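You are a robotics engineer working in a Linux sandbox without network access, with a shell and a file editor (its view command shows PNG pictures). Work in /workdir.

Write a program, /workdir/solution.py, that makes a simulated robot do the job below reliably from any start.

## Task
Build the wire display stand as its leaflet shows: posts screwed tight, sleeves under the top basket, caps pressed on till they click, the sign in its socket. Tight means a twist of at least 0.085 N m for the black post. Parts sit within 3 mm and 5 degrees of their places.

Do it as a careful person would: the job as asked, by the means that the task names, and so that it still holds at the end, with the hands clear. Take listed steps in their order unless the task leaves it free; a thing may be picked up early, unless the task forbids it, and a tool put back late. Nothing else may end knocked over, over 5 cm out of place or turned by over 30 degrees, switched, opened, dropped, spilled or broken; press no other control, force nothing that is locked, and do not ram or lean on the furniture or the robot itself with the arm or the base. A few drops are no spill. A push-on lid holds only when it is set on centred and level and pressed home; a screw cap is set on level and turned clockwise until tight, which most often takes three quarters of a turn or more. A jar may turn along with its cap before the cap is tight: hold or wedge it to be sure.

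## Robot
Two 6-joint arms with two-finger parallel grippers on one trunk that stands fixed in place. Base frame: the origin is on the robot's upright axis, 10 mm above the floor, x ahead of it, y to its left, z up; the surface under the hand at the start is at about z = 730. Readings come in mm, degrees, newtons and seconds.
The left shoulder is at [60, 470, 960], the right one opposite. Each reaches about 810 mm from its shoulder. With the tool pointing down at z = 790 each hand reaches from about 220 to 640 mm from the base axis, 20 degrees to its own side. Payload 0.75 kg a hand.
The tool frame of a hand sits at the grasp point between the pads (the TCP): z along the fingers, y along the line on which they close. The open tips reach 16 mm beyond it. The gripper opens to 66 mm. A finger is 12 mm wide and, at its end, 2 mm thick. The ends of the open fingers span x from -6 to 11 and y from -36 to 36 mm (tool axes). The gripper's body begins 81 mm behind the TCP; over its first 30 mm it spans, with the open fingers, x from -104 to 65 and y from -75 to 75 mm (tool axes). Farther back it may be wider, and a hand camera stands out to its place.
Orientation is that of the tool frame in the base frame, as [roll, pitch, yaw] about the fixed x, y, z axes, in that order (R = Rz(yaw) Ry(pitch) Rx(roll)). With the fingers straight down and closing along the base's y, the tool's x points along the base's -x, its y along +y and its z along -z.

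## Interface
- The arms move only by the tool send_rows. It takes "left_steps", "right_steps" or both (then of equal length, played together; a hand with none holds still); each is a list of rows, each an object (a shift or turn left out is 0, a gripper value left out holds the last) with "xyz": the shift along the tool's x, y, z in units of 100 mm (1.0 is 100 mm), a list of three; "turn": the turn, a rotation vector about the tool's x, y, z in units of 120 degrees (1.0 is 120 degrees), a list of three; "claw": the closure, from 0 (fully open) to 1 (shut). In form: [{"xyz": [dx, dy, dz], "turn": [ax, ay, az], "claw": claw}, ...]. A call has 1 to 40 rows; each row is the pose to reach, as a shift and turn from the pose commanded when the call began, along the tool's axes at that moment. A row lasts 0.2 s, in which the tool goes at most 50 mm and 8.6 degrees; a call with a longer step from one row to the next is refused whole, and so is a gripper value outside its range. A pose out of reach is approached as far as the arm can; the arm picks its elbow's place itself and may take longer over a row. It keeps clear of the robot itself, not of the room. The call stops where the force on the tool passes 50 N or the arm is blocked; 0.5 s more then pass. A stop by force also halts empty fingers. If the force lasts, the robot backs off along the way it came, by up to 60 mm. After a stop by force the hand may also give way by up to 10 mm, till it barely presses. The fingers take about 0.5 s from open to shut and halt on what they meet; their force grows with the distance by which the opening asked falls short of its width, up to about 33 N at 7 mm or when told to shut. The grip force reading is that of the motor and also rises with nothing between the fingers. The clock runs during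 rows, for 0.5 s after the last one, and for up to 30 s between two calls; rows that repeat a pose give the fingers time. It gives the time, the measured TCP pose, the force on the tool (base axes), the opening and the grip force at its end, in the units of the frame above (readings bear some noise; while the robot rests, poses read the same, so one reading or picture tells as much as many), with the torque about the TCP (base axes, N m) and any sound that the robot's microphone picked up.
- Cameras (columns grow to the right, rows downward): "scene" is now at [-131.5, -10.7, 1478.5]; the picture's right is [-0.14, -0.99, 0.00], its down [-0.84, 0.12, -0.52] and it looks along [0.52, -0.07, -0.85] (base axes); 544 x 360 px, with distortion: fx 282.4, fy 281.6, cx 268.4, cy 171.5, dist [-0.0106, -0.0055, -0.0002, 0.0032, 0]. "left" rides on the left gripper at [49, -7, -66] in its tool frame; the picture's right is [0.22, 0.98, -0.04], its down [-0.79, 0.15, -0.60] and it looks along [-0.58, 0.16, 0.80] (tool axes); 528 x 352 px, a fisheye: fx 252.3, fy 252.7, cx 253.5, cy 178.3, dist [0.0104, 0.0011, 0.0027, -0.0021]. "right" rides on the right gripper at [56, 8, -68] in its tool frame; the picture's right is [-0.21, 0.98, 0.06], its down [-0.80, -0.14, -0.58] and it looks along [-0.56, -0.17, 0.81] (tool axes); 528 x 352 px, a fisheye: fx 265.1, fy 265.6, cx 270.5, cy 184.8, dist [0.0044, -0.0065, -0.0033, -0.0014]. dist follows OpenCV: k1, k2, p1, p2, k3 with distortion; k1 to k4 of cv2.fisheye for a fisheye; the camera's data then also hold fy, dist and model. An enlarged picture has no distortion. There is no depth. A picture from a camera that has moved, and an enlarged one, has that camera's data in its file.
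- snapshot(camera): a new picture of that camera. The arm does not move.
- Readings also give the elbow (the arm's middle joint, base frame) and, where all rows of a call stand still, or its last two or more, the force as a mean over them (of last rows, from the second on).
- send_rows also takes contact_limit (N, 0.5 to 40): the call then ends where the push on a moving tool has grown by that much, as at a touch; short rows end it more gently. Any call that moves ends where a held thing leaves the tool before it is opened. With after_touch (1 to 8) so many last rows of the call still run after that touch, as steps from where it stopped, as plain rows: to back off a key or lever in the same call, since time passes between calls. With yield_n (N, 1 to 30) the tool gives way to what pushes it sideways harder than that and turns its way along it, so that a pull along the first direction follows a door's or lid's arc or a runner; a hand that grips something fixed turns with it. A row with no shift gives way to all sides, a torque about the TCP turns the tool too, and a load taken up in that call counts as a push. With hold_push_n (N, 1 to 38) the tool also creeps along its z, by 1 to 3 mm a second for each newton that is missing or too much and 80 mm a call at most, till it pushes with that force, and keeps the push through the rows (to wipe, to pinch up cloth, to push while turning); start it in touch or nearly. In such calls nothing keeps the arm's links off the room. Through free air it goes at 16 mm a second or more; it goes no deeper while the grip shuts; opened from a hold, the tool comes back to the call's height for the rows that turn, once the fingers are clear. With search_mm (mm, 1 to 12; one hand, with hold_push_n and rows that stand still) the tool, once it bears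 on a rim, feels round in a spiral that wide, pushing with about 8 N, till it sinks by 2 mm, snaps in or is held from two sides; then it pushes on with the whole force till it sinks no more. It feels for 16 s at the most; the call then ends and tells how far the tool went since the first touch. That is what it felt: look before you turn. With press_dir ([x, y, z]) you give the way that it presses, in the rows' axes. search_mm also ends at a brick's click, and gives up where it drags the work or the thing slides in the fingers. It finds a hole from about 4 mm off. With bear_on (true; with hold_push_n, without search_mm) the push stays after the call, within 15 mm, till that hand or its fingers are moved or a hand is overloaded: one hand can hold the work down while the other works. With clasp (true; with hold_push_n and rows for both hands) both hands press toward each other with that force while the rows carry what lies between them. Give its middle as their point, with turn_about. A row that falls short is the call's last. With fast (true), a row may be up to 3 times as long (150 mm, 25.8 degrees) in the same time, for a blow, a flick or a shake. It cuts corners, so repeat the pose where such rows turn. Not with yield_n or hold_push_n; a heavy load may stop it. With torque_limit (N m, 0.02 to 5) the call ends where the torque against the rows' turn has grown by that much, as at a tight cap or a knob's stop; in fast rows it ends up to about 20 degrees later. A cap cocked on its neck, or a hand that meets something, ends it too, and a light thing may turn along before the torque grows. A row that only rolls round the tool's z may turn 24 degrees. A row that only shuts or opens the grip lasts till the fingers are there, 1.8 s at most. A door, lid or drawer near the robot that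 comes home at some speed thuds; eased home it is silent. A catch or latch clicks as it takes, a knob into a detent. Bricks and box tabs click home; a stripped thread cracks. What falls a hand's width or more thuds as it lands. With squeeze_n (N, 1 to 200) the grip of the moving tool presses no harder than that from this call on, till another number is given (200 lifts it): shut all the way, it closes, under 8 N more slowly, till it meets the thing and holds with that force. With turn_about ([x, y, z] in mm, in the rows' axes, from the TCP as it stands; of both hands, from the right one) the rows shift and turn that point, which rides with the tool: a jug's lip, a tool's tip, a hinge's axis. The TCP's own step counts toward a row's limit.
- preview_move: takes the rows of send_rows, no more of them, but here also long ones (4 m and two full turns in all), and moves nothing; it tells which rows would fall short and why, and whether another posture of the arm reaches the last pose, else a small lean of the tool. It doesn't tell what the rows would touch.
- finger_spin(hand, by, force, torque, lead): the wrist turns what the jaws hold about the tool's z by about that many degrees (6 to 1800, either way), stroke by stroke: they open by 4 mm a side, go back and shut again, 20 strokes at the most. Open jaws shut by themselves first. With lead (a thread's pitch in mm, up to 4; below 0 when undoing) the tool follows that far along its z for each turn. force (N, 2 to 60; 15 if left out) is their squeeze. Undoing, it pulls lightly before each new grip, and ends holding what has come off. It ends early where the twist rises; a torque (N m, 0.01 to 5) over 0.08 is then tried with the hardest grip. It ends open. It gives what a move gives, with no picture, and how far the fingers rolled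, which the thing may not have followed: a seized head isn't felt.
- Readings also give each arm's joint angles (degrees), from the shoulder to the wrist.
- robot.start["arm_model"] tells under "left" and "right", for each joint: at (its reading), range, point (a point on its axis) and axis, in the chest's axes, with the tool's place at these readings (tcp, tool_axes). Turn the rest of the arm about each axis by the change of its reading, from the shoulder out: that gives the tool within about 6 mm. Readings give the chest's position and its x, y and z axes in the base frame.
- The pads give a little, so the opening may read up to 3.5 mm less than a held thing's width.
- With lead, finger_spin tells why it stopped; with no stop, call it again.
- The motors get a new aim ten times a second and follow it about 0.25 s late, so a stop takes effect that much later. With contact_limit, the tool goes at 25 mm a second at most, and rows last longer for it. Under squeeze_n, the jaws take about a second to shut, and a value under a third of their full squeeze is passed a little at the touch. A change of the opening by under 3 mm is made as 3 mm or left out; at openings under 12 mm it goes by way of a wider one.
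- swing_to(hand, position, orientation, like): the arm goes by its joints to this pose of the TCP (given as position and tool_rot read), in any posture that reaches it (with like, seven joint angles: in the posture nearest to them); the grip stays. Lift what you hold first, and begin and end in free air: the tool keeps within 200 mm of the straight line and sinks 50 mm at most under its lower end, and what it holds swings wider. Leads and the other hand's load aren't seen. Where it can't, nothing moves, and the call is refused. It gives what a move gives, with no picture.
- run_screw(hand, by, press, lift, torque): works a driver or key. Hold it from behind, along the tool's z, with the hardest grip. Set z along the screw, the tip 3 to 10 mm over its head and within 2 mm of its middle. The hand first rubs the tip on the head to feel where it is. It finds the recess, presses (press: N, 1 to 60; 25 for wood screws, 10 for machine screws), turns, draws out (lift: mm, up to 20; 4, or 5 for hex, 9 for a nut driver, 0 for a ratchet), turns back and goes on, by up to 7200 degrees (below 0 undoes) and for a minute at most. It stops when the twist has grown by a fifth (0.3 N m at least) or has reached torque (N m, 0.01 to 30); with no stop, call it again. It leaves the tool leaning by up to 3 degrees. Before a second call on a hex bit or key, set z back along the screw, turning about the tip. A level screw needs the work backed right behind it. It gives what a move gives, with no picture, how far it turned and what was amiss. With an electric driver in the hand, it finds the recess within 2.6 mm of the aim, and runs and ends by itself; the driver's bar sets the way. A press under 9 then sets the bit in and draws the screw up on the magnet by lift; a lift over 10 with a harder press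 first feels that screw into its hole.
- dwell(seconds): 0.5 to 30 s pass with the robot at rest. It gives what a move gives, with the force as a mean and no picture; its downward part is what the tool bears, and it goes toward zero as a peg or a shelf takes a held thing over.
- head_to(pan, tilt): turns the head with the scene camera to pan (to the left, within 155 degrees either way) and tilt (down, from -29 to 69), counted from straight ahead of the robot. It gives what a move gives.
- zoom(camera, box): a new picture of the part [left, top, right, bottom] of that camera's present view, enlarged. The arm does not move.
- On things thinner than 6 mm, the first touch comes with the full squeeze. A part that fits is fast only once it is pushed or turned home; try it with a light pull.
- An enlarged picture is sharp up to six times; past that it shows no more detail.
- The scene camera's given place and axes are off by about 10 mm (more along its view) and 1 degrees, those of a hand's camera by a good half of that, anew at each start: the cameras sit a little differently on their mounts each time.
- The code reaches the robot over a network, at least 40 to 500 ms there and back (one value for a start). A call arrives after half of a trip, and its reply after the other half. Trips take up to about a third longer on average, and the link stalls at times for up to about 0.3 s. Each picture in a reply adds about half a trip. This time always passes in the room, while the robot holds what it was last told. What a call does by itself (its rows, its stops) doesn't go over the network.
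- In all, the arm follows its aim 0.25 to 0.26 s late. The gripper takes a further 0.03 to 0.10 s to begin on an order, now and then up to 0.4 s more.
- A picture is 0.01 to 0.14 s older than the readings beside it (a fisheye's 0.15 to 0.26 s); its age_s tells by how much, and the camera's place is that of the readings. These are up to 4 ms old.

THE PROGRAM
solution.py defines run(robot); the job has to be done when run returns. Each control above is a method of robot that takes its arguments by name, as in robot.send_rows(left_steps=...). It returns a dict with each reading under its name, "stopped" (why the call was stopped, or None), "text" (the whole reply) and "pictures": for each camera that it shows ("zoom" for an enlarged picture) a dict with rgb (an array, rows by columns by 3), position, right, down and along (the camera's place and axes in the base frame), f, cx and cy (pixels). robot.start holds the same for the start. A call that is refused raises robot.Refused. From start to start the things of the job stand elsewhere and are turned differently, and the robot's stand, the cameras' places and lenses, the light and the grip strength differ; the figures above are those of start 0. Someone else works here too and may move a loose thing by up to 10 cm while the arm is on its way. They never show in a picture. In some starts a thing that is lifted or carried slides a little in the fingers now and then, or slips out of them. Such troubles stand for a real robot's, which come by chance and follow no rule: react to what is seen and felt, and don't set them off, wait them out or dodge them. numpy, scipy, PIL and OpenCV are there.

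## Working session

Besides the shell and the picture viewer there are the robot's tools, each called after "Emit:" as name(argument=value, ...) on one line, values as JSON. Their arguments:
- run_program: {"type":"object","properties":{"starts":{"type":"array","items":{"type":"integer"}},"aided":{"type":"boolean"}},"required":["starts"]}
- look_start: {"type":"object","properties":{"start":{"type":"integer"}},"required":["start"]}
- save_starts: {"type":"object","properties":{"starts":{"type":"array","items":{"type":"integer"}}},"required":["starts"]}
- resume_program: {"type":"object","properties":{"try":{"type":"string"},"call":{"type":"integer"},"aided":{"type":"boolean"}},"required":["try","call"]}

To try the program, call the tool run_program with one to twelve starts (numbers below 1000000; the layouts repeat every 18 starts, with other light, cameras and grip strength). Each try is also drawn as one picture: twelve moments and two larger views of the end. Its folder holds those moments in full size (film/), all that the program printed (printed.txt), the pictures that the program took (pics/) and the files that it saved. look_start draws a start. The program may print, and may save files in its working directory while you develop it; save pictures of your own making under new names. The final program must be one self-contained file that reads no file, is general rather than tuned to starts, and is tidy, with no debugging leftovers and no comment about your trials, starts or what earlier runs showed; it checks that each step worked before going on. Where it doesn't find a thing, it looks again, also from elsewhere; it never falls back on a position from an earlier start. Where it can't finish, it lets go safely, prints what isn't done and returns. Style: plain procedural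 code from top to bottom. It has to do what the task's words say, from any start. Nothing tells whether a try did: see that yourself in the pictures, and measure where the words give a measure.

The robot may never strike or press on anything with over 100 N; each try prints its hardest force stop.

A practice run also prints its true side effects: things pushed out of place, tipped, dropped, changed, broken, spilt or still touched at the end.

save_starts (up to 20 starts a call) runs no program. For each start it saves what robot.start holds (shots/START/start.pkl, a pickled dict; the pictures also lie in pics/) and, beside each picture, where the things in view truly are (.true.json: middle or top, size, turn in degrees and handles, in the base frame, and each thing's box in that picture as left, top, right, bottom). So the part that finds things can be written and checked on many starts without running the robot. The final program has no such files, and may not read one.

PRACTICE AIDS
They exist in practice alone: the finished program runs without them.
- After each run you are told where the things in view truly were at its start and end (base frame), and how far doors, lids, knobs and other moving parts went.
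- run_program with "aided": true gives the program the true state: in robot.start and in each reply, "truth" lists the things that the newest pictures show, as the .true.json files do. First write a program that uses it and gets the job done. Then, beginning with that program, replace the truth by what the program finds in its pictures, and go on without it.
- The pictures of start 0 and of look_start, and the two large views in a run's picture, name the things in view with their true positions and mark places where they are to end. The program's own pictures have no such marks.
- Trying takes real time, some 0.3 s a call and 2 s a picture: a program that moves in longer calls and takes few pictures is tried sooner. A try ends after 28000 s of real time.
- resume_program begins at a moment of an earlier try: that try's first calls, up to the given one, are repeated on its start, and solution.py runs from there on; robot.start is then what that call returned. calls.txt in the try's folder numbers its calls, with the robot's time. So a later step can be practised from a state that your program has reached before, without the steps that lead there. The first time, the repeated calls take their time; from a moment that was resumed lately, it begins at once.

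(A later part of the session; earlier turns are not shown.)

```bash
cd /workdir && cat src/skills.py
```

```text
# ---------------------------------------------------------------- measuring things close to the hands

def set_pose(job, thing, frame):
    """Note a thing's new pose; the parts that are on the base go along with it."""
    if thing is job["base"]:
        for part in job["things"]:
            if part["state"] in ("parked", "placed", "seated", "fitted") and part is not thing:
                part["pose"] = frame @ inverse(thing["pose"]) @ part["pose"]
        if thing["state"] == "fitted":
            job["work"] = frame
    thing["pose"] = frame


def unsettle(thing, degrees, millimetres, about=None):
    """Allow for a thing having turned and shifted a little, in its own axes or in the given ones."""
    thing["doubt"] = thing["doubt"] + doubt_of(degrees, millimetres, np.eye(4) if about is None else inverse(about) @ thing["pose"])


def is_good(fit):
    return fit["share"] > 0.42 and fit["count"] > 20


def fits_of(job, pics, thing):
    """Fit a thing to each picture. If one of them shows it badly, see whether it has slipped or been pushed."""
    tries = []
    if thing["state"] == "held":
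        about, give = thing["pose"] @ inverse(thing["held"]), 4.0 if thing["kind"] == "basket" else 1.2
        levels = (0.7, 0.6), ((give, 5, give), (3, 0.7, 3)), ((give, 14, give), (8, 0.7, 8))
    else:
        about, levels = pics[0]["tool"], ((0.08, 0.5), (0.8, 2.5))
    for degrees, millimetres in levels:
        unsettle(thing, degrees, millimetres, about)
        if tries and thing["kind"] in WANTED and thing["state"] != "held":
            unsettle(thing, 8.0 if thing["kind"] in ("sleeve", "cap") else 2.0, 1.0)
        fits = [measure(job, pic, thing, thing["doubt"] + (j > 0) * doubt_of(0.25, 1.2, inverse(pic["pose"]) @ thing["pose"]))
                for j, pic in enumerate(pics)]
        tries.append((sum(fit["share"] for fit in fits) - 0.12 * len(tries), fits, thing["doubt"]))
        if all(fit["share"] > 0.95 - 0.2 * len(tries) or not fit["count"] for fit in fits) and any(map(is_good, fits)):
            break
    _, fits, thing["doubt"] = max(tries, key=lambda one: one[0])
    return fits


def observe(job, pics, things):
    """Fit things to pictures; all cameras but the first may be a little off. Tells which things were seen."""
    cameras = [np.linalg.inv(doubt_of(0.25, 1.2)) * (1 if j else 1e4) for j in range(len(pics))]
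    fits = [fits_of(job, pics, thing) for thing in things]
    normal = block_diag(*[np.linalg.inv(thing["doubt"]) for thing in things], *cameras)
    pull, seen = np.zeros(len(normal)), np.zeros(len(things), bool)
    for j, pic in enumerate(pics):
        for i, thing in enumerate(things):
            frame, fit = inverse(pic["pose"]) @ thing["pose"], fits[i][j]
            change = inverse(thing["pose"]) @ fit["pose"]
            note(job, "  fit", pic["n"], thing["kind"], fit["share"], int(fit["count"]), vector_of(change[:3, :3]), change[:3, 3])  #dev
            if is_good(fit):
                slopes = np.zeros((6, len(normal)))
                slopes[:, 6 * i:][:, :6], slopes[:, 6 * (len(things) + j):][:, :6] = np.eye(6), -motion_in(frame)
                depth = np.append(ORIGIN, inverse(frame)[:3, 3]) * (0.015 if thing["kind"] in ("sleeve", "cap") else 0.004)
                told = np.linalg.inv(4 * np.linalg.inv(fit["told"] + 1e-4 * np.eye(6)) + doubt_of(0.03, 0.1) + np.outer(depth, depth))
                normal += slopes.T @ told @ slopes
                error = np.append(vector_of(change[:3, :3]), change[:3, 3])
                pull += slopes.T @ told @ error
                seen[i] |= fit["sure"]
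    doubt = np.linalg.inv(normal)
    frames = [thing["pose"] @ pose(rot_of(step[:3]), step[3:]) for thing, step in zip(things, (doubt @ pull).reshape(-1, 6))]
    for thing, frame in zip(things, frames):
        set_pose(job, thing, frame)
    for i, thing in enumerate(things):
        thing.update(pose=frames[i] if seen[i] else thing["pose"], doubt=doubt[6 * i:, 6 * i:][:6, :6])
        for hand in HANDS:
            if job[hand]["load"] is thing:
                thing["held"] = inverse(true_tool(job, hand)) @ thing["pose"]
    return seen


def carried(job, hand):
    """What a hand holds, with its pose brought up to date."""
    thing = job[hand]["load"]
    if thing:
        thing["pose"] = true_tool(job, hand) @ thing["held"]
    return thing


def look(job, hands, things, points):
    """Measure things in new pictures, enlarged round the given points; one that is missed may have moved with the others."""
    pics = [take_picture(job, hand, points) for hand in hands]
    for hand in HANDS:
        carried(job, hand)
    seen = observe(job, pics, things)
    return observe(job, pics, things) if seen.any() and not seen.all() else seen


def close_distances(points):
    return np.array([130, 170, 220, 300]) + length(np.ptp(points, axis=0)) / 3


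def inspect(job, hand, things):
    """Turn a hand's camera on some things and measure them. Tells whether all were seen."""
    points = np.vstack([outer_points(job, thing) for thing in things])
    set_grip(job, hand, FULL_OPENING)
    face(job, hand, points.mean(0), close_distances(points), things=things)
    return look(job, [hand], things, points).all()


def around(frame, *half):
    return apply(frame, grid(*[(-size, size) for size in half]))


# ---------------------------------------------------------------- taking things and setting them down

THICKNESS = {"post": 15.9, "sleeve": 21.2, "cap": 21.6, "sign": 4.0, "base": 15.6, "basket": 3.6}


def is_gripping(job, hand, kind):
    return job[hand]["width"] > max(THICKNESS[kind] * job["scale"] - 4, 1.0)


def check_grip(job, hand):
    kind = job[hand]["load"]["kind"]
    if not is_gripping(job, hand, kind):
        raise Trouble("the %s has slipped from the %s hand" % (kind, hand))


def slide_to(job, hand, tool, step=5.0):
    if not glide(job, hand, tool, step):
        raise Trouble("the %s hand was stopped" % hand)


def leaned(hand, tool, degrees):
    """The tool's pose with the fingers turned outward, which lets the arm reach farther."""
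    outward = rot_z(bearing(hand, tool[:3, 3]))
    return pose(outward @ rot_y(-degrees) @ outward.T @ tool[:3, :3], tool[:3, 3])


def pose_above(job, hand, tool, least):
    """The tool's pose lifted as far as is easy, and about by the given height at least; it leans if the arm is too short."""
    lean, extra = grid((0, 6, 12, 18, 26), (30, 20, 10, 0, -5, -10)).T
    tools = shift(np.outer(least + extra, UP)) @ leaned(hand, tool, lean)
    q = joints_for(hand, tools)
    if np.isnan(q).all():
        raise Trouble("the %s hand cannot reach far enough" % hand)
    easy = (q[:, 2] > 30) & (clearance(job, hand, q, hand_balls(job, hand), obstacles(job)) > 6)
    return tools[np.argmax((easy | (extra <= 0)) & ~np.isnan(q[:, 0]))]


def come_above(job, hand, tool, least):
    travel(job, hand, joints_for(hand, pose_above(job, hand, tool, least)))


def rise(job, hand, least):
    """Lift a hand straight up from its work, leaning it a little if it must."""
    tool = true_tool(job, hand)
    try:
        goal = pose_above(job, hand, tool, least)
    except Trouble:
        goal = shift(least * UP) @ tool
    slide_to(job, hand, goal, 6.0)


def close_in(job, hand, thing, tool, lift):
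    """Bring open fingers down round a thing, looking on the way. Returns the tool's pose, fitted to the thing."""
    pads = pads_of(thing["kind"])
    spot, planned = apply(inverse(thing["pose"]) @ tool, pads), thing["pose"]
    any_turn_fits = thing["kind"] in ROUND and abs(planned[2, 2]) > 0.7
    come_above(job, hand, tool, lift)
    for height in (0.9 * LIFT[thing["kind"]], 0.0):
        if not look(job, [hand], [thing], outer_points(job, thing))[0] and not height and thing["kind"] != "sign":
            raise Trouble("the %s is not where it was" % thing["kind"])
        turn = rot_z(0.0 if any_turn_fits else pose_gap(thing["pose"], planned)[5])
        goal = pose(turn @ tool[:3, :3], apply(thing["pose"], spot)) @ shift(-pads)
        tips = apply(goal, grid((-3, 8), np.array([-0.5, 0.5]) * OPENING[thing["kind"]], (16,)))
        goal[2, 3] += max(np.max(job["table"] + BOARD_TOP * (off_board(job, tips) < -3) - tips[:, 2]) + 0.5, 0) * (not any_turn_fits)
        if height:
            slide_to(job, hand, shift(height * UP) @ goal)
    settle(job, hand, shift(0.85 * LIFT[thing["kind"]] * UP) @ goal, pads, 2.0, 5.0)
    slide_to(job, hand, goal, 4.0)
    gap = settle(job, hand, goal, pads, 1.2)
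    note(job, "close in", thing["kind"], gap)  #dev
    if length(gap * [1, 1, 0.7 if thing["kind"] in ("base", "post") else 1]) > 3.5:
        raise Trouble("the %s hand does not get round the %s" % (hand, thing["kind"]))
    return goal


def grip(job, hand, thing, goal):
    """Shut the fingers on a thing, and note how it should now lie between them."""
    pads = pads_of(thing["kind"])
    off = (apply(inverse(true_tool(job, hand)) @ goal, pads) - pads) * [1, 0, 1]
    if set_grip(job, hand, 0.0) > THICKNESS[thing["kind"]] * job["scale"] + 3 or not is_gripping(job, hand, thing["kind"]):
        raise Trouble("the %s hand does not get hold of the %s (%.1f mm)" % (hand, thing["kind"], job[hand]["width"]))
    held = shift(off - pads) @ inverse(goal) @ thing["pose"]
    axis, kept = (held[:3, 1], [0, 1, 0]) if thing["kind"] == "sign" else (held[:3, 2], [1, thing["kind"] not in ROUND, 1])
    squared = rot_of(np.degrees(np.cross(axis, unit(axis * kept))))
    thing.update(state="held", held=pose(squared, pads) @ held)
    thing["doubt"] = doubt_of((1.0, 2.0, 1.0), (1.2, 0.7, 1.2), shift(-pads) @ thing["held"])
    job[hand]["load"] = thing
    note(job, "grip", hand, thing["kind"], job[hand]["width"], off)  #dev


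def take_hold(job, hand, thing, tool):
    job["at hand"], thing["home"] = thing, thing["pose"]
    park(job, OTHER[hand])
    set_grip(job, hand, OPENING[thing["kind"]])
    unsettle(thing, (2.5, 2.5, 1.5) if thing["kind"] in WANTED else (0.5, 0.5, 1.0), (3, 3, 1.5))
    grip(job, hand, thing, close_in(job, hand, thing, tool, lift_of(job, thing["kind"], thing["pose"])))


def take(job, hand, thing, tool):
    """Grip a thing and lift it. The sign is leant toward the board's middle as it comes, else the board may hang on its tongue."""
    lift = lift_of(job, thing["kind"], thing["pose"])
    take_hold(job, hand, thing, tool)
    if thing["kind"] == "sign" and off_board(job, thing["pose"][:3, 3]) < 0:
        frame = carried(job, hand)["pose"] @ shift(10 * UP)
        side = np.sign(apply(inverse(frame), job["board"]["pose"][:3, 3])[1])
        leant = pose(rot_z(yaw_of(frame)) @ rot_x(-4 * side), frame[:3, 3] + 4 * UP)
        slide_to(job, hand, leant @ inverse(frame) @ true_tool(job, hand), 1.5)
    rise(job, hand, lift)
    check_grip(job, hand)


def let_go(job, hand, state):
    thing = job[hand]["load"]
    set_pose(job, thing, true_tool(job, hand) @ thing["held"])
    thing["state"] = state
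    job[hand]["load"] = None
    set_grip(job, hand, OPENING[thing["kind"]])


def pass_on(job, giver, onward):
    """Hand the load to the other hand."""
    taker, thing = OTHER[giver], job[giver]["load"]
    kind = thing["kind"]
    cost, giving, taking = plan_passing(job, kind, giver, thing["held"][None], onward, obstacles(job))[0]
    if cost == np.inf:
        raise Trouble("the %s cannot be handed over" % kind)
    park(job, taker)
    set_grip(job, taker, OPENING[kind])
    travel(job, giver, joints_for(giver, giving))
    settle(job, giver, giving, within=2.0, height=2.0)
    check_grip(job, giver)
    thing["pose"] = giving @ thing["held"]
    unsettle(thing, 2.5, 2.0, giving)
    goal = close_in(job, taker, thing, taking, LIFT[kind])
    grip(job, taker, thing, goal)
    job[giver]["load"] = None
    set_grip(job, giver, OPENING[kind])
    slide_to(job, giver, shift(LIFT[kind] * UP) @ true_tool(job, giver))
    check_grip(job, taker)


def leaving_costs(job, hand, frames, lift, prisms):
    """The twins of these poses, and the cost of leaving the load at each as the hand holds it."""
    thing = job[hand]["load"]
    twins = (frames[..., None, :, :] @ twins_of(thing["kind"])).reshape(-1, 4, 4)
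    return twins, stance_costs(job, hand, thing["kind"], twins, thing["held"], lift - 8, prisms, -3.0)


def stance_for(job, hand, frames, lift, prisms):
    """The twin of these poses in which the hand can best leave its load."""
    twins, costs = leaving_costs(job, hand, frames, lift, prisms)
    if costs.min(initial=np.inf) == np.inf:
        raise Trouble("the %s hand cannot set the %s down as it holds it" % (hand, job[hand]["load"]["kind"]))
    return twins[np.argmin(costs + variety(job, len(costs)))]


def put(job, hand, spots):
    """Set the load down, the basket on the base and any other on the table, and see where it stands."""
    thing, base = job[hand]["load"], job["base"]
    kind = thing["kind"]
    park(job, OTHER[hand])
    look(job, [hand], [thing], outer_points(job, carried(job, hand)))
    place = inverse(base["pose"]) @ stance_for(job, hand, spots, LIFT[kind], obstacles(job))
    come_above(job, hand, base["pose"] @ place @ inverse(thing["held"]), LIFT[kind])
    check_grip(job, hand)
    things = [thing] + [base] * (kind == "basket")
    unsettle(base, (0.2, 0.2, 0.7), (2, 2, 1))
    if not look(job, [hand], things, outer_points(job, carried(job, hand)))[1:].all() and not job["attempt"]:
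        raise Trouble("the base is not where it was")
    spot = base["pose"] @ place
    tool = spot @ inverse(thing["held"])
    slide_to(job, hand, shift(16 * UP) @ tool)
    settle(job, hand, shift(15 * UP) @ tool, within=2.0, height=4.0, tries=4)
    glide(job, hand, shift(-1.5 * UP) @ tool, 2.5, learn=False)
    let_go(job, hand, "parked" if kind == "basket" else "loose")
    thing.update(pose=spot, doubt=doubt_of((1.0, 1.0, 2.0), (3, 3, 1.5)))
    rise(job, hand, LIFT[kind])
    if not look(job, [hand], [thing], outer_points(job, thing))[0] and kind != "sign":
        raise Trouble("the %s does not stand where it was put" % kind)


def empty_hands(job):
    """Put down what a hand still holds."""
    for hand in HANDS:
        thing = job[hand]["load"]
        if thing and thing["kind"] in ROUND:
            prisms = obstacles(job) + later_obstacles(job, thing["kind"])
            spots, room = table_spots(job, thing["kind"], grid(np.arange(320, 600, 28), np.arange(-400, 460, 28), (0,)), prisms)
            put(job, hand, spots[room > min(25, room.max() - 10)])
        elif thing:
            put(job, hand, job["base"]["pose"] @ job["parking"] if thing is job["basket"] else thing["home"])


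def drag_by(job, thing, way):
    """Slide the board or the holder a little along the table, by a part that stands in it. Returns how far that part went."""
    kind = thing["kind"]
    tools = thing["pose"] @ twins_of(kind)[:, None] @ inverse(holds_of(job, kind)[0])
    costs = np.array([hold_costs(job, hand, kind, thing["pose"], obstacles(job, [thing]))
                      + hold_costs(job, hand, kind, shift(way) @ thing["pose"], obstacles(job, things_of(job, kind)))
                      - 12 * (tools[..., :3, 1] @ unit(way)) ** 2 for hand in HANDS])
    if costs.min() == np.inf:
        raise Trouble("no hand can push the %s aside" % kind)
    side, twin, hold = np.unravel_index(costs.argmin(), costs.shape)
    hand = HANDS[side]
    take_hold(job, hand, thing, tools[twin, hold])
    job[hand]["load"], thing["state"] = None, "loose"
    start = true_tool(job, hand)
    glide(job, hand, shift(way + UP) @ start, 3.0, learn=False)
    settle(job, hand, shift(way + UP) @ start, within=2.5, height=3.0, tries=2)
    went = pose_gap(true_tool(job, hand), start)[:3] * [1, 1, 0]
    thing["pose"] = shift(went) @ thing["pose"]
    set_grip(job, hand, OPENING[kind])
    rise(job, hand, LIFT[kind])
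    return went


# ---------------------------------------------------------------- putting parts on the stand

PROBE = {"post": 6.0, "sleeve": 6.0, "cap": 5.0, "basket": 8.0, "sign": 5.0}
SEARCH_STEP = {"post": 0.7, "sleeve": 0.55, "cap": 0.5, "basket": 1.0, "sign": 0.3}
LEVER = {"basket": 1.5, "sign": 0.15}
SHOULDER_DOWN = np.eye(6)[1]
PROOF_TWIST = 0.095     # N m that a post has to stand; 0.085 are asked


def watch(job, hand, target, distances, drop):
    """Bring a hand's camera to see the other hand's work from the side, clear of its way down. Tells whether it found a place."""
    set_grip(job, hand, FULL_OPENING)
    q, cameras = viewpoints(job, hand, target, distances, (-60, -30, 0, 30, 60), 18.0, job["things"])
    clear = gap_to_other_arm(job, hand, q, hand_balls(job, hand), drop) > 15
    if not clear.any():
        return False
    q, cameras, worker = q[clear], cameras[clear], OTHER[hand]
    sight = np.linspace(target + 22 * unit(cameras - target), cameras, 24, axis=1)
    balls = placed_balls(true_tool(job, worker), hand_balls(job, worker, job[worker]["width"]))
    blocked = np.minimum((length(sight[:, :, None] - balls[:, :3]) - balls[:, 3]).min((1, 2)),
                         ball_gaps(np.insert(sight[:, 2:], 3, 0.0, axis=-1), obstacles(job)).min(-1))
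    ways = unit(cameras - target)
    own_way = unit(apply(true_tool(job, worker) @ job[worker]["mount"], ORIGIN) - target)
    cost = (length(cameras - target) / 80 + np.maximum(14 - blocked, 0) / 4 + 2 * (ways @ own_way) ** 2
            + 6 * (ways[:, 2] - 0.6) ** 2 + posture_cost(q) / 4 + askance_cost(cameras, [carried(job, worker)]))
    travel(job, hand, q[np.argmin(cost + variety(job, len(q)))])
    return True


def insert(job, hand, corner=0):
    """Lower the load onto its seat: at each rim line it up by sight, feel whether it sinks, and try close by till it does."""
    thing = job[hand]["load"]
    kind = thing["kind"]
    base, job["heard"] = job["basket" if kind == "sign" else "base"], ""
    rims = np.array([ENTRY[kind]] + [SLEEVE_TOP - FLANGE] * (kind == "basket")) * job["scale"]
    park(job, OTHER[hand])
    look(job, [hand], [thing], outer_points(job, carried(job, hand)))
    prisms = obstacles(job) if kind == "post" else later_obstacles(job, kind, (), corner if kind in ROUND else None)
    check_grip(job, hand)
    place = inverse(base["pose"]) @ stance_for(job, hand, seat(job, kind, corner), rims[0] + LOOK_GAP, prisms)

    def tool_at(height, aside=(0, 0)):
        return base["pose"] @ shift([*aside, height]) @ place @ inverse(thing["held"])

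    def offset():
        return apply(inverse(base["pose"]) @ true_tool(job, hand) @ thing["held"], ORIGIN) - place[:3, 3]

    def see(first=0):
        size = {"basket": (120, 70, 25), "sign": (45, 10, 40), "post": (25, 25, 60)}.get(kind, (18, 18, 45))
        if not look(job, eyes[first:], [thing, base], around(base["pose"] @ place @ shift(rims[0] * UP), *size)).all():
            raise Trouble("the %s or the stand is not to be seen where it should be" % kind)

    def sinks(rim, aside):
        check_grip(job, hand)
        see()
        mouth = thing["held"][:3, 3]
        glide(job, hand, tool_at(rim + 3.5, aside), 3.0, mouth)
        if kind not in ROUND:
            see()
        settle(job, hand, tool_at(rim + 3, aside), mouth, 0.7 * SEARCH_STEP[kind], 1.2, 8, LEVER.get(kind, 0.0))
        before = offset() - rim * UP  #dev
        nudge(job, hand, pose_gap(tool_at(rim - PROBE[kind], aside), true_tool(job, hand), mouth), mouth, LEVER.get(kind, 0.0), False, 4)
        note(job, "probe", kind, attempt, before, offset() - rim * UP, job[hand]["force"])  #dev
        if offset()[2] < rim - 0.5 * PROBE[kind]:
            see()
            note(job, "seen", offset() - rim * UP, pose_gap(thing["pose"], base["pose"] @ place)[3:])  #dev
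        return offset()[2] < rim - 0.5 * PROBE[kind] and length(offset()[:2]) < 5

    come_above(job, hand, tool_at(rims[0]), LOOK_GAP)
    distances = (260, 300, 340) if kind == "basket" else (130, 160, 200, 250, 300)
    eyes = [hand] + [OTHER[hand]] * watch(job, OTHER[hand], apply(base["pose"] @ place, rims[0] * UP), distances, offset()[2])
    unsettle(base, (0.2, 0.2, 0.7), (2, 2, 1))
    see()
    glide(job, hand, tool_at(rims[0] + LOOK_GAP - 3), 3.0)
    for rim in rims:
        for attempt in range(16):
            aside = SEARCH_STEP[kind] * np.sqrt(max(attempt - 1, 0) * (1 + job["attempt"] % 2)) * rot_z(137.5 * attempt)[:2, 0]
            aside[1] *= 1 + attempt / 6 * (kind == "sign")
            if sinks(rim, aside):
                break
            glide(job, hand, shift((rim + 10 - offset()[2]) * UP) @ true_tool(job, hand), 4.0, learn=False)
        else:
            raise Trouble("the %s does not go onto its seat" % kind)
    if kind not in ("post", "cap"):
        glide(job, hand, tool_at(rim - 18 if kind == "sleeve" else -1, aside), 2.5, thing["held"][:3, 3], learn=False)
        note(job, "down", offset(), job[hand]["force"])  #dev
    if kind == "sign" and len(eyes) > 1:
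        unsettle(thing, 0.0, (0, 4, 0))
        see(1)
        note(job, "witness", offset())  #dev
        if abs(offset()[1]) > 4:
            rise(job, hand, LIFT[kind])
            raise Trouble("the sign has gone down beside its socket")
    let_go(job, hand, "placed")
    thing.update(corner=corner, pose=base["pose"] @ place if kind == "sleeve" else thing["pose"])
    rise(job, hand, rims[0] + 10 if kind == "basket" else LIFT[kind])
    thing["doubt"] = doubt_of(1.5, (1.0, 1.0, 2.0))
    unsettle(base, (0.1, 0.1, 0.5), (1.5, 1.5, 0.5))
    see()
    note(job, "placed", kind, seat_error(job, thing))  #dev


def seat_error(job, thing):
    """How far a part stands beside and above its seat, and how far it leans."""
    frame = inverse(seat(job, thing["kind"], thing["corner"])) @ thing["pose"]
    return np.array([length(frame[:2, 3]), frame[2, 3], tilt_of(frame)])


def sits_right(job, thing, proud=0.0):
    """Whether a part is seen on its seat, or no more above it than one that is not yet home."""
    beside, above, lean = seat_error(job, thing)
    return beside < 3.0 and -4.0 < above < proud + 3.0 and lean < 4.0 + 2.0 * (thing["kind"] == "sign")


def nearer_hand(job, thing):
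    """The empty hand whose shoulder is nearer to a thing; the other one is drawn back."""
    hand = min(HANDS, key=lambda hand: (bool(job[hand]["load"]), length(thing["pose"][:3, 3] - SHOULDER[hand])))
    park(job, OTHER[hand])
    return hand


def is_on_seat(job, thing, proud=0.0):
    """Whether a part sits right; where the last look says no, a closer one decides."""
    if sits_right(job, thing, proud):
        return True
    unsettle(thing, 1.0, 2.0)
    unsettle(job["base"], (0.2, 0.2, 0.7), (2, 2, 1))
    seen = inspect(job, nearer_hand(job, thing), [thing, job["base"]])
    note(job, "second look", thing["kind"], seen, seat_error(job, thing))  #dev
    return seen and sits_right(job, thing, proud)


def roll(job, hand, degrees, step, **options):
    """Turn the hand about its fingers, clockwise as it looks. Tells whether it went all the way."""
    turns = np.linspace(0, SIDE[hand] * degrees, 1 + int(np.ceil(abs(degrees) / step + 1e-9)))[1:]
    return play(job, hand, job[hand]["aim"] + np.outer(turns, np.eye(6)[5]), **options)


def screw_in(job, post):
    """Turn a post down its stud, stroke by stroke, till it takes well over the twist that is asked."""
    hand, base = nearer_hand(job, post), job["base"]
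    pads = UP * PAD_DEPTH["post"]

    def grasp():
        return upright_over(hand, seat(job, "post", post["corner"]) @ shift(UP * (GRASP_HEIGHT["post"] * job["scale"] + 2))) @ shift(-pads)

    set_grip(job, hand, 30.0)
    come_above(job, hand, grasp(), 30.0)
    down = False
    for stroke in range(12):
        unsettle(base, (0.1, 0.1, 1.0), (1.5, 1.5, 0.7), post["pose"])
        if not look(job, [hand], [base], outer_points(job, base))[0] and not stroke:
            raise Trouble("the stand is not where it was")
        if not stroke:
            settle(job, hand, shift(27 * UP) @ grasp(), pads, 2.5, 5.0)
            slide_to(job, hand, grasp(), 4.0)
        roll(job, hand, (-25 if down else -138) - SIDE[hand] * job[hand]["q"][5], 22.0)
        gap = settle(job, hand, pose(true_tool(job, hand)[:3, :3], grasp()[:3, 3]), within=1.0, height=2.0)
        if length(gap) > 6 or not 0.7 < set_grip(job, hand, 0.0) / THICKNESS["post"] / job["scale"] < 1.15:
            raise Trouble("the post is not between the fingers")
        play(job, hand, [command_for(job, hand, true_joints(job, hand), 0.8 * SHOULDER_DOWN)])
        free = roll(job, hand, 50, 2.5, torque_limit=PROOF_TWIST) if down else roll(job, hand, 270, 6.9, torque_limit=0.08)
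        twists = [job[hand]["torque"][2]]
        while not free and len(twists) < 6 and min(twists[-2:]) < 0.17:
            roll(job, hand, 2.5, 1.0)
            twists.append(job[hand]["torque"][2])
        note(job, "stroke", stroke, gap, free, job[hand]["q"][5], np.array(twists), pose_gap(grasp(), true_tool(job, hand))[:3])  #dev
        set_grip(job, hand, 28.0)
        if not free and (down or min(twists[-2:]) > 0.17):
            break
        down = not free
    else:
        raise Trouble("the post does not get tight")
    rise(job, hand, 30.0)
    unsettle(base, (0.1, 0.1, 2.5), (1.5, 1.5, 0.5), post["pose"])
    post.update(pose=seat(job, "post", post["corner"]) @ shift(UP), doubt=doubt_of(0.5, (1.5, 1.5, 2.0)))
    roll(job, hand, -SIDE[hand] * job[hand]["q"][5] + 0.1, 22.0)
    look(job, [hand], [post, base], around(post["pose"] @ shift(45 * UP), 30, 30, 100))
    note(job, "screwed", seat_error(job, post))  #dev


def press_home(job, cap):
    """Press a cap with the shut fingertips, harder and harder, till it clicks."""
    hand, base = nearer_hand(job, cap), job["base"]
    leans = np.arange(0.0, 25, 4)
    stances = leaned(hand, upright_over(hand, shift(cap["pose"][:3, 3] + 40 * UP)), leans)
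    lean = leans[np.argmin(np.nan_to_num(posture_cost(joints_for(hand, stances)), nan=99.0) + (leans / 14) ** 2)]
    tips = np.array([min(2.5 + lean / 2, 6.0), 0.0, 16.0])

    def tool_at(gap):
        upright = pose(base["pose"][:3, :3], apply(cap["pose"], UP * (CAP_TOP * job["scale"] + gap)))
        return leaned(hand, upright_over(hand, upright), lean) @ shift(-tips)

    set_grip(job, hand, OPENING["cap"])
    come_above(job, hand, tool_at(0), 14.0)
    unsettle(base, (0.1, 0.1, 0.5), (1.5, 1.5, 1.0))
    unsettle(cap, 0.5, 1.2)
    if not look(job, [hand], [cap, base], around(cap["pose"], 35, 35, 35))[0]:
        raise Trouble("the cap is not on its post")
    set_grip(job, hand, 0.0)
    slide_to(job, hand, tool_at(4), 3.0)
    settle(job, hand, tool_at(3), tips, 1.0)
    glide(job, hand, tool_at(-1), 1.5, tips, learn=False)
    touch, q = job[hand]["aim"], true_joints(job, hand)
    for force in (10, 16, 22, 28, 34, 40, 46, 52):
        job[hand]["push"] = force
        done = play(job, hand, np.linspace(job[hand]["aim"], command_for(job, hand, q, SHOULDER_DOWN), 4)[1:])
        clicked = "snap" in job["heard"] or "click" in job["heard"]
        note(job, "press", force, pose_gap(true_tool(job, hand), tool_at(0), tips)[:3], job[hand]["force"], clicked)  #dev
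        if clicked or not done:
            break
    job[hand]["push"] = 0.0
    play(job, hand, np.linspace(job[hand]["aim"], touch, 6)[1:])
    rise(job, hand, 25.0)
    set_grip(job, hand, OPENING["cap"])
    cap.update(pose=seat(job, "cap", cap["corner"]) @ shift(UP), doubt=doubt_of(1.0, (1.5, 1.5, 3.0)))
    if not look(job, [hand], [cap, base], around(cap["pose"], 35, 35, 35))[0]:
        raise Trouble("the cap is not on its post")
    note(job, "pressed", seat_error(job, cap))  #dev
    if not clicked and job["attempt"] < 3:
        raise Trouble("the cap does not click")
    if not clicked:
        job["unsure"].append("a cap was pressed as hard as the arm can, but no click was heard")
```

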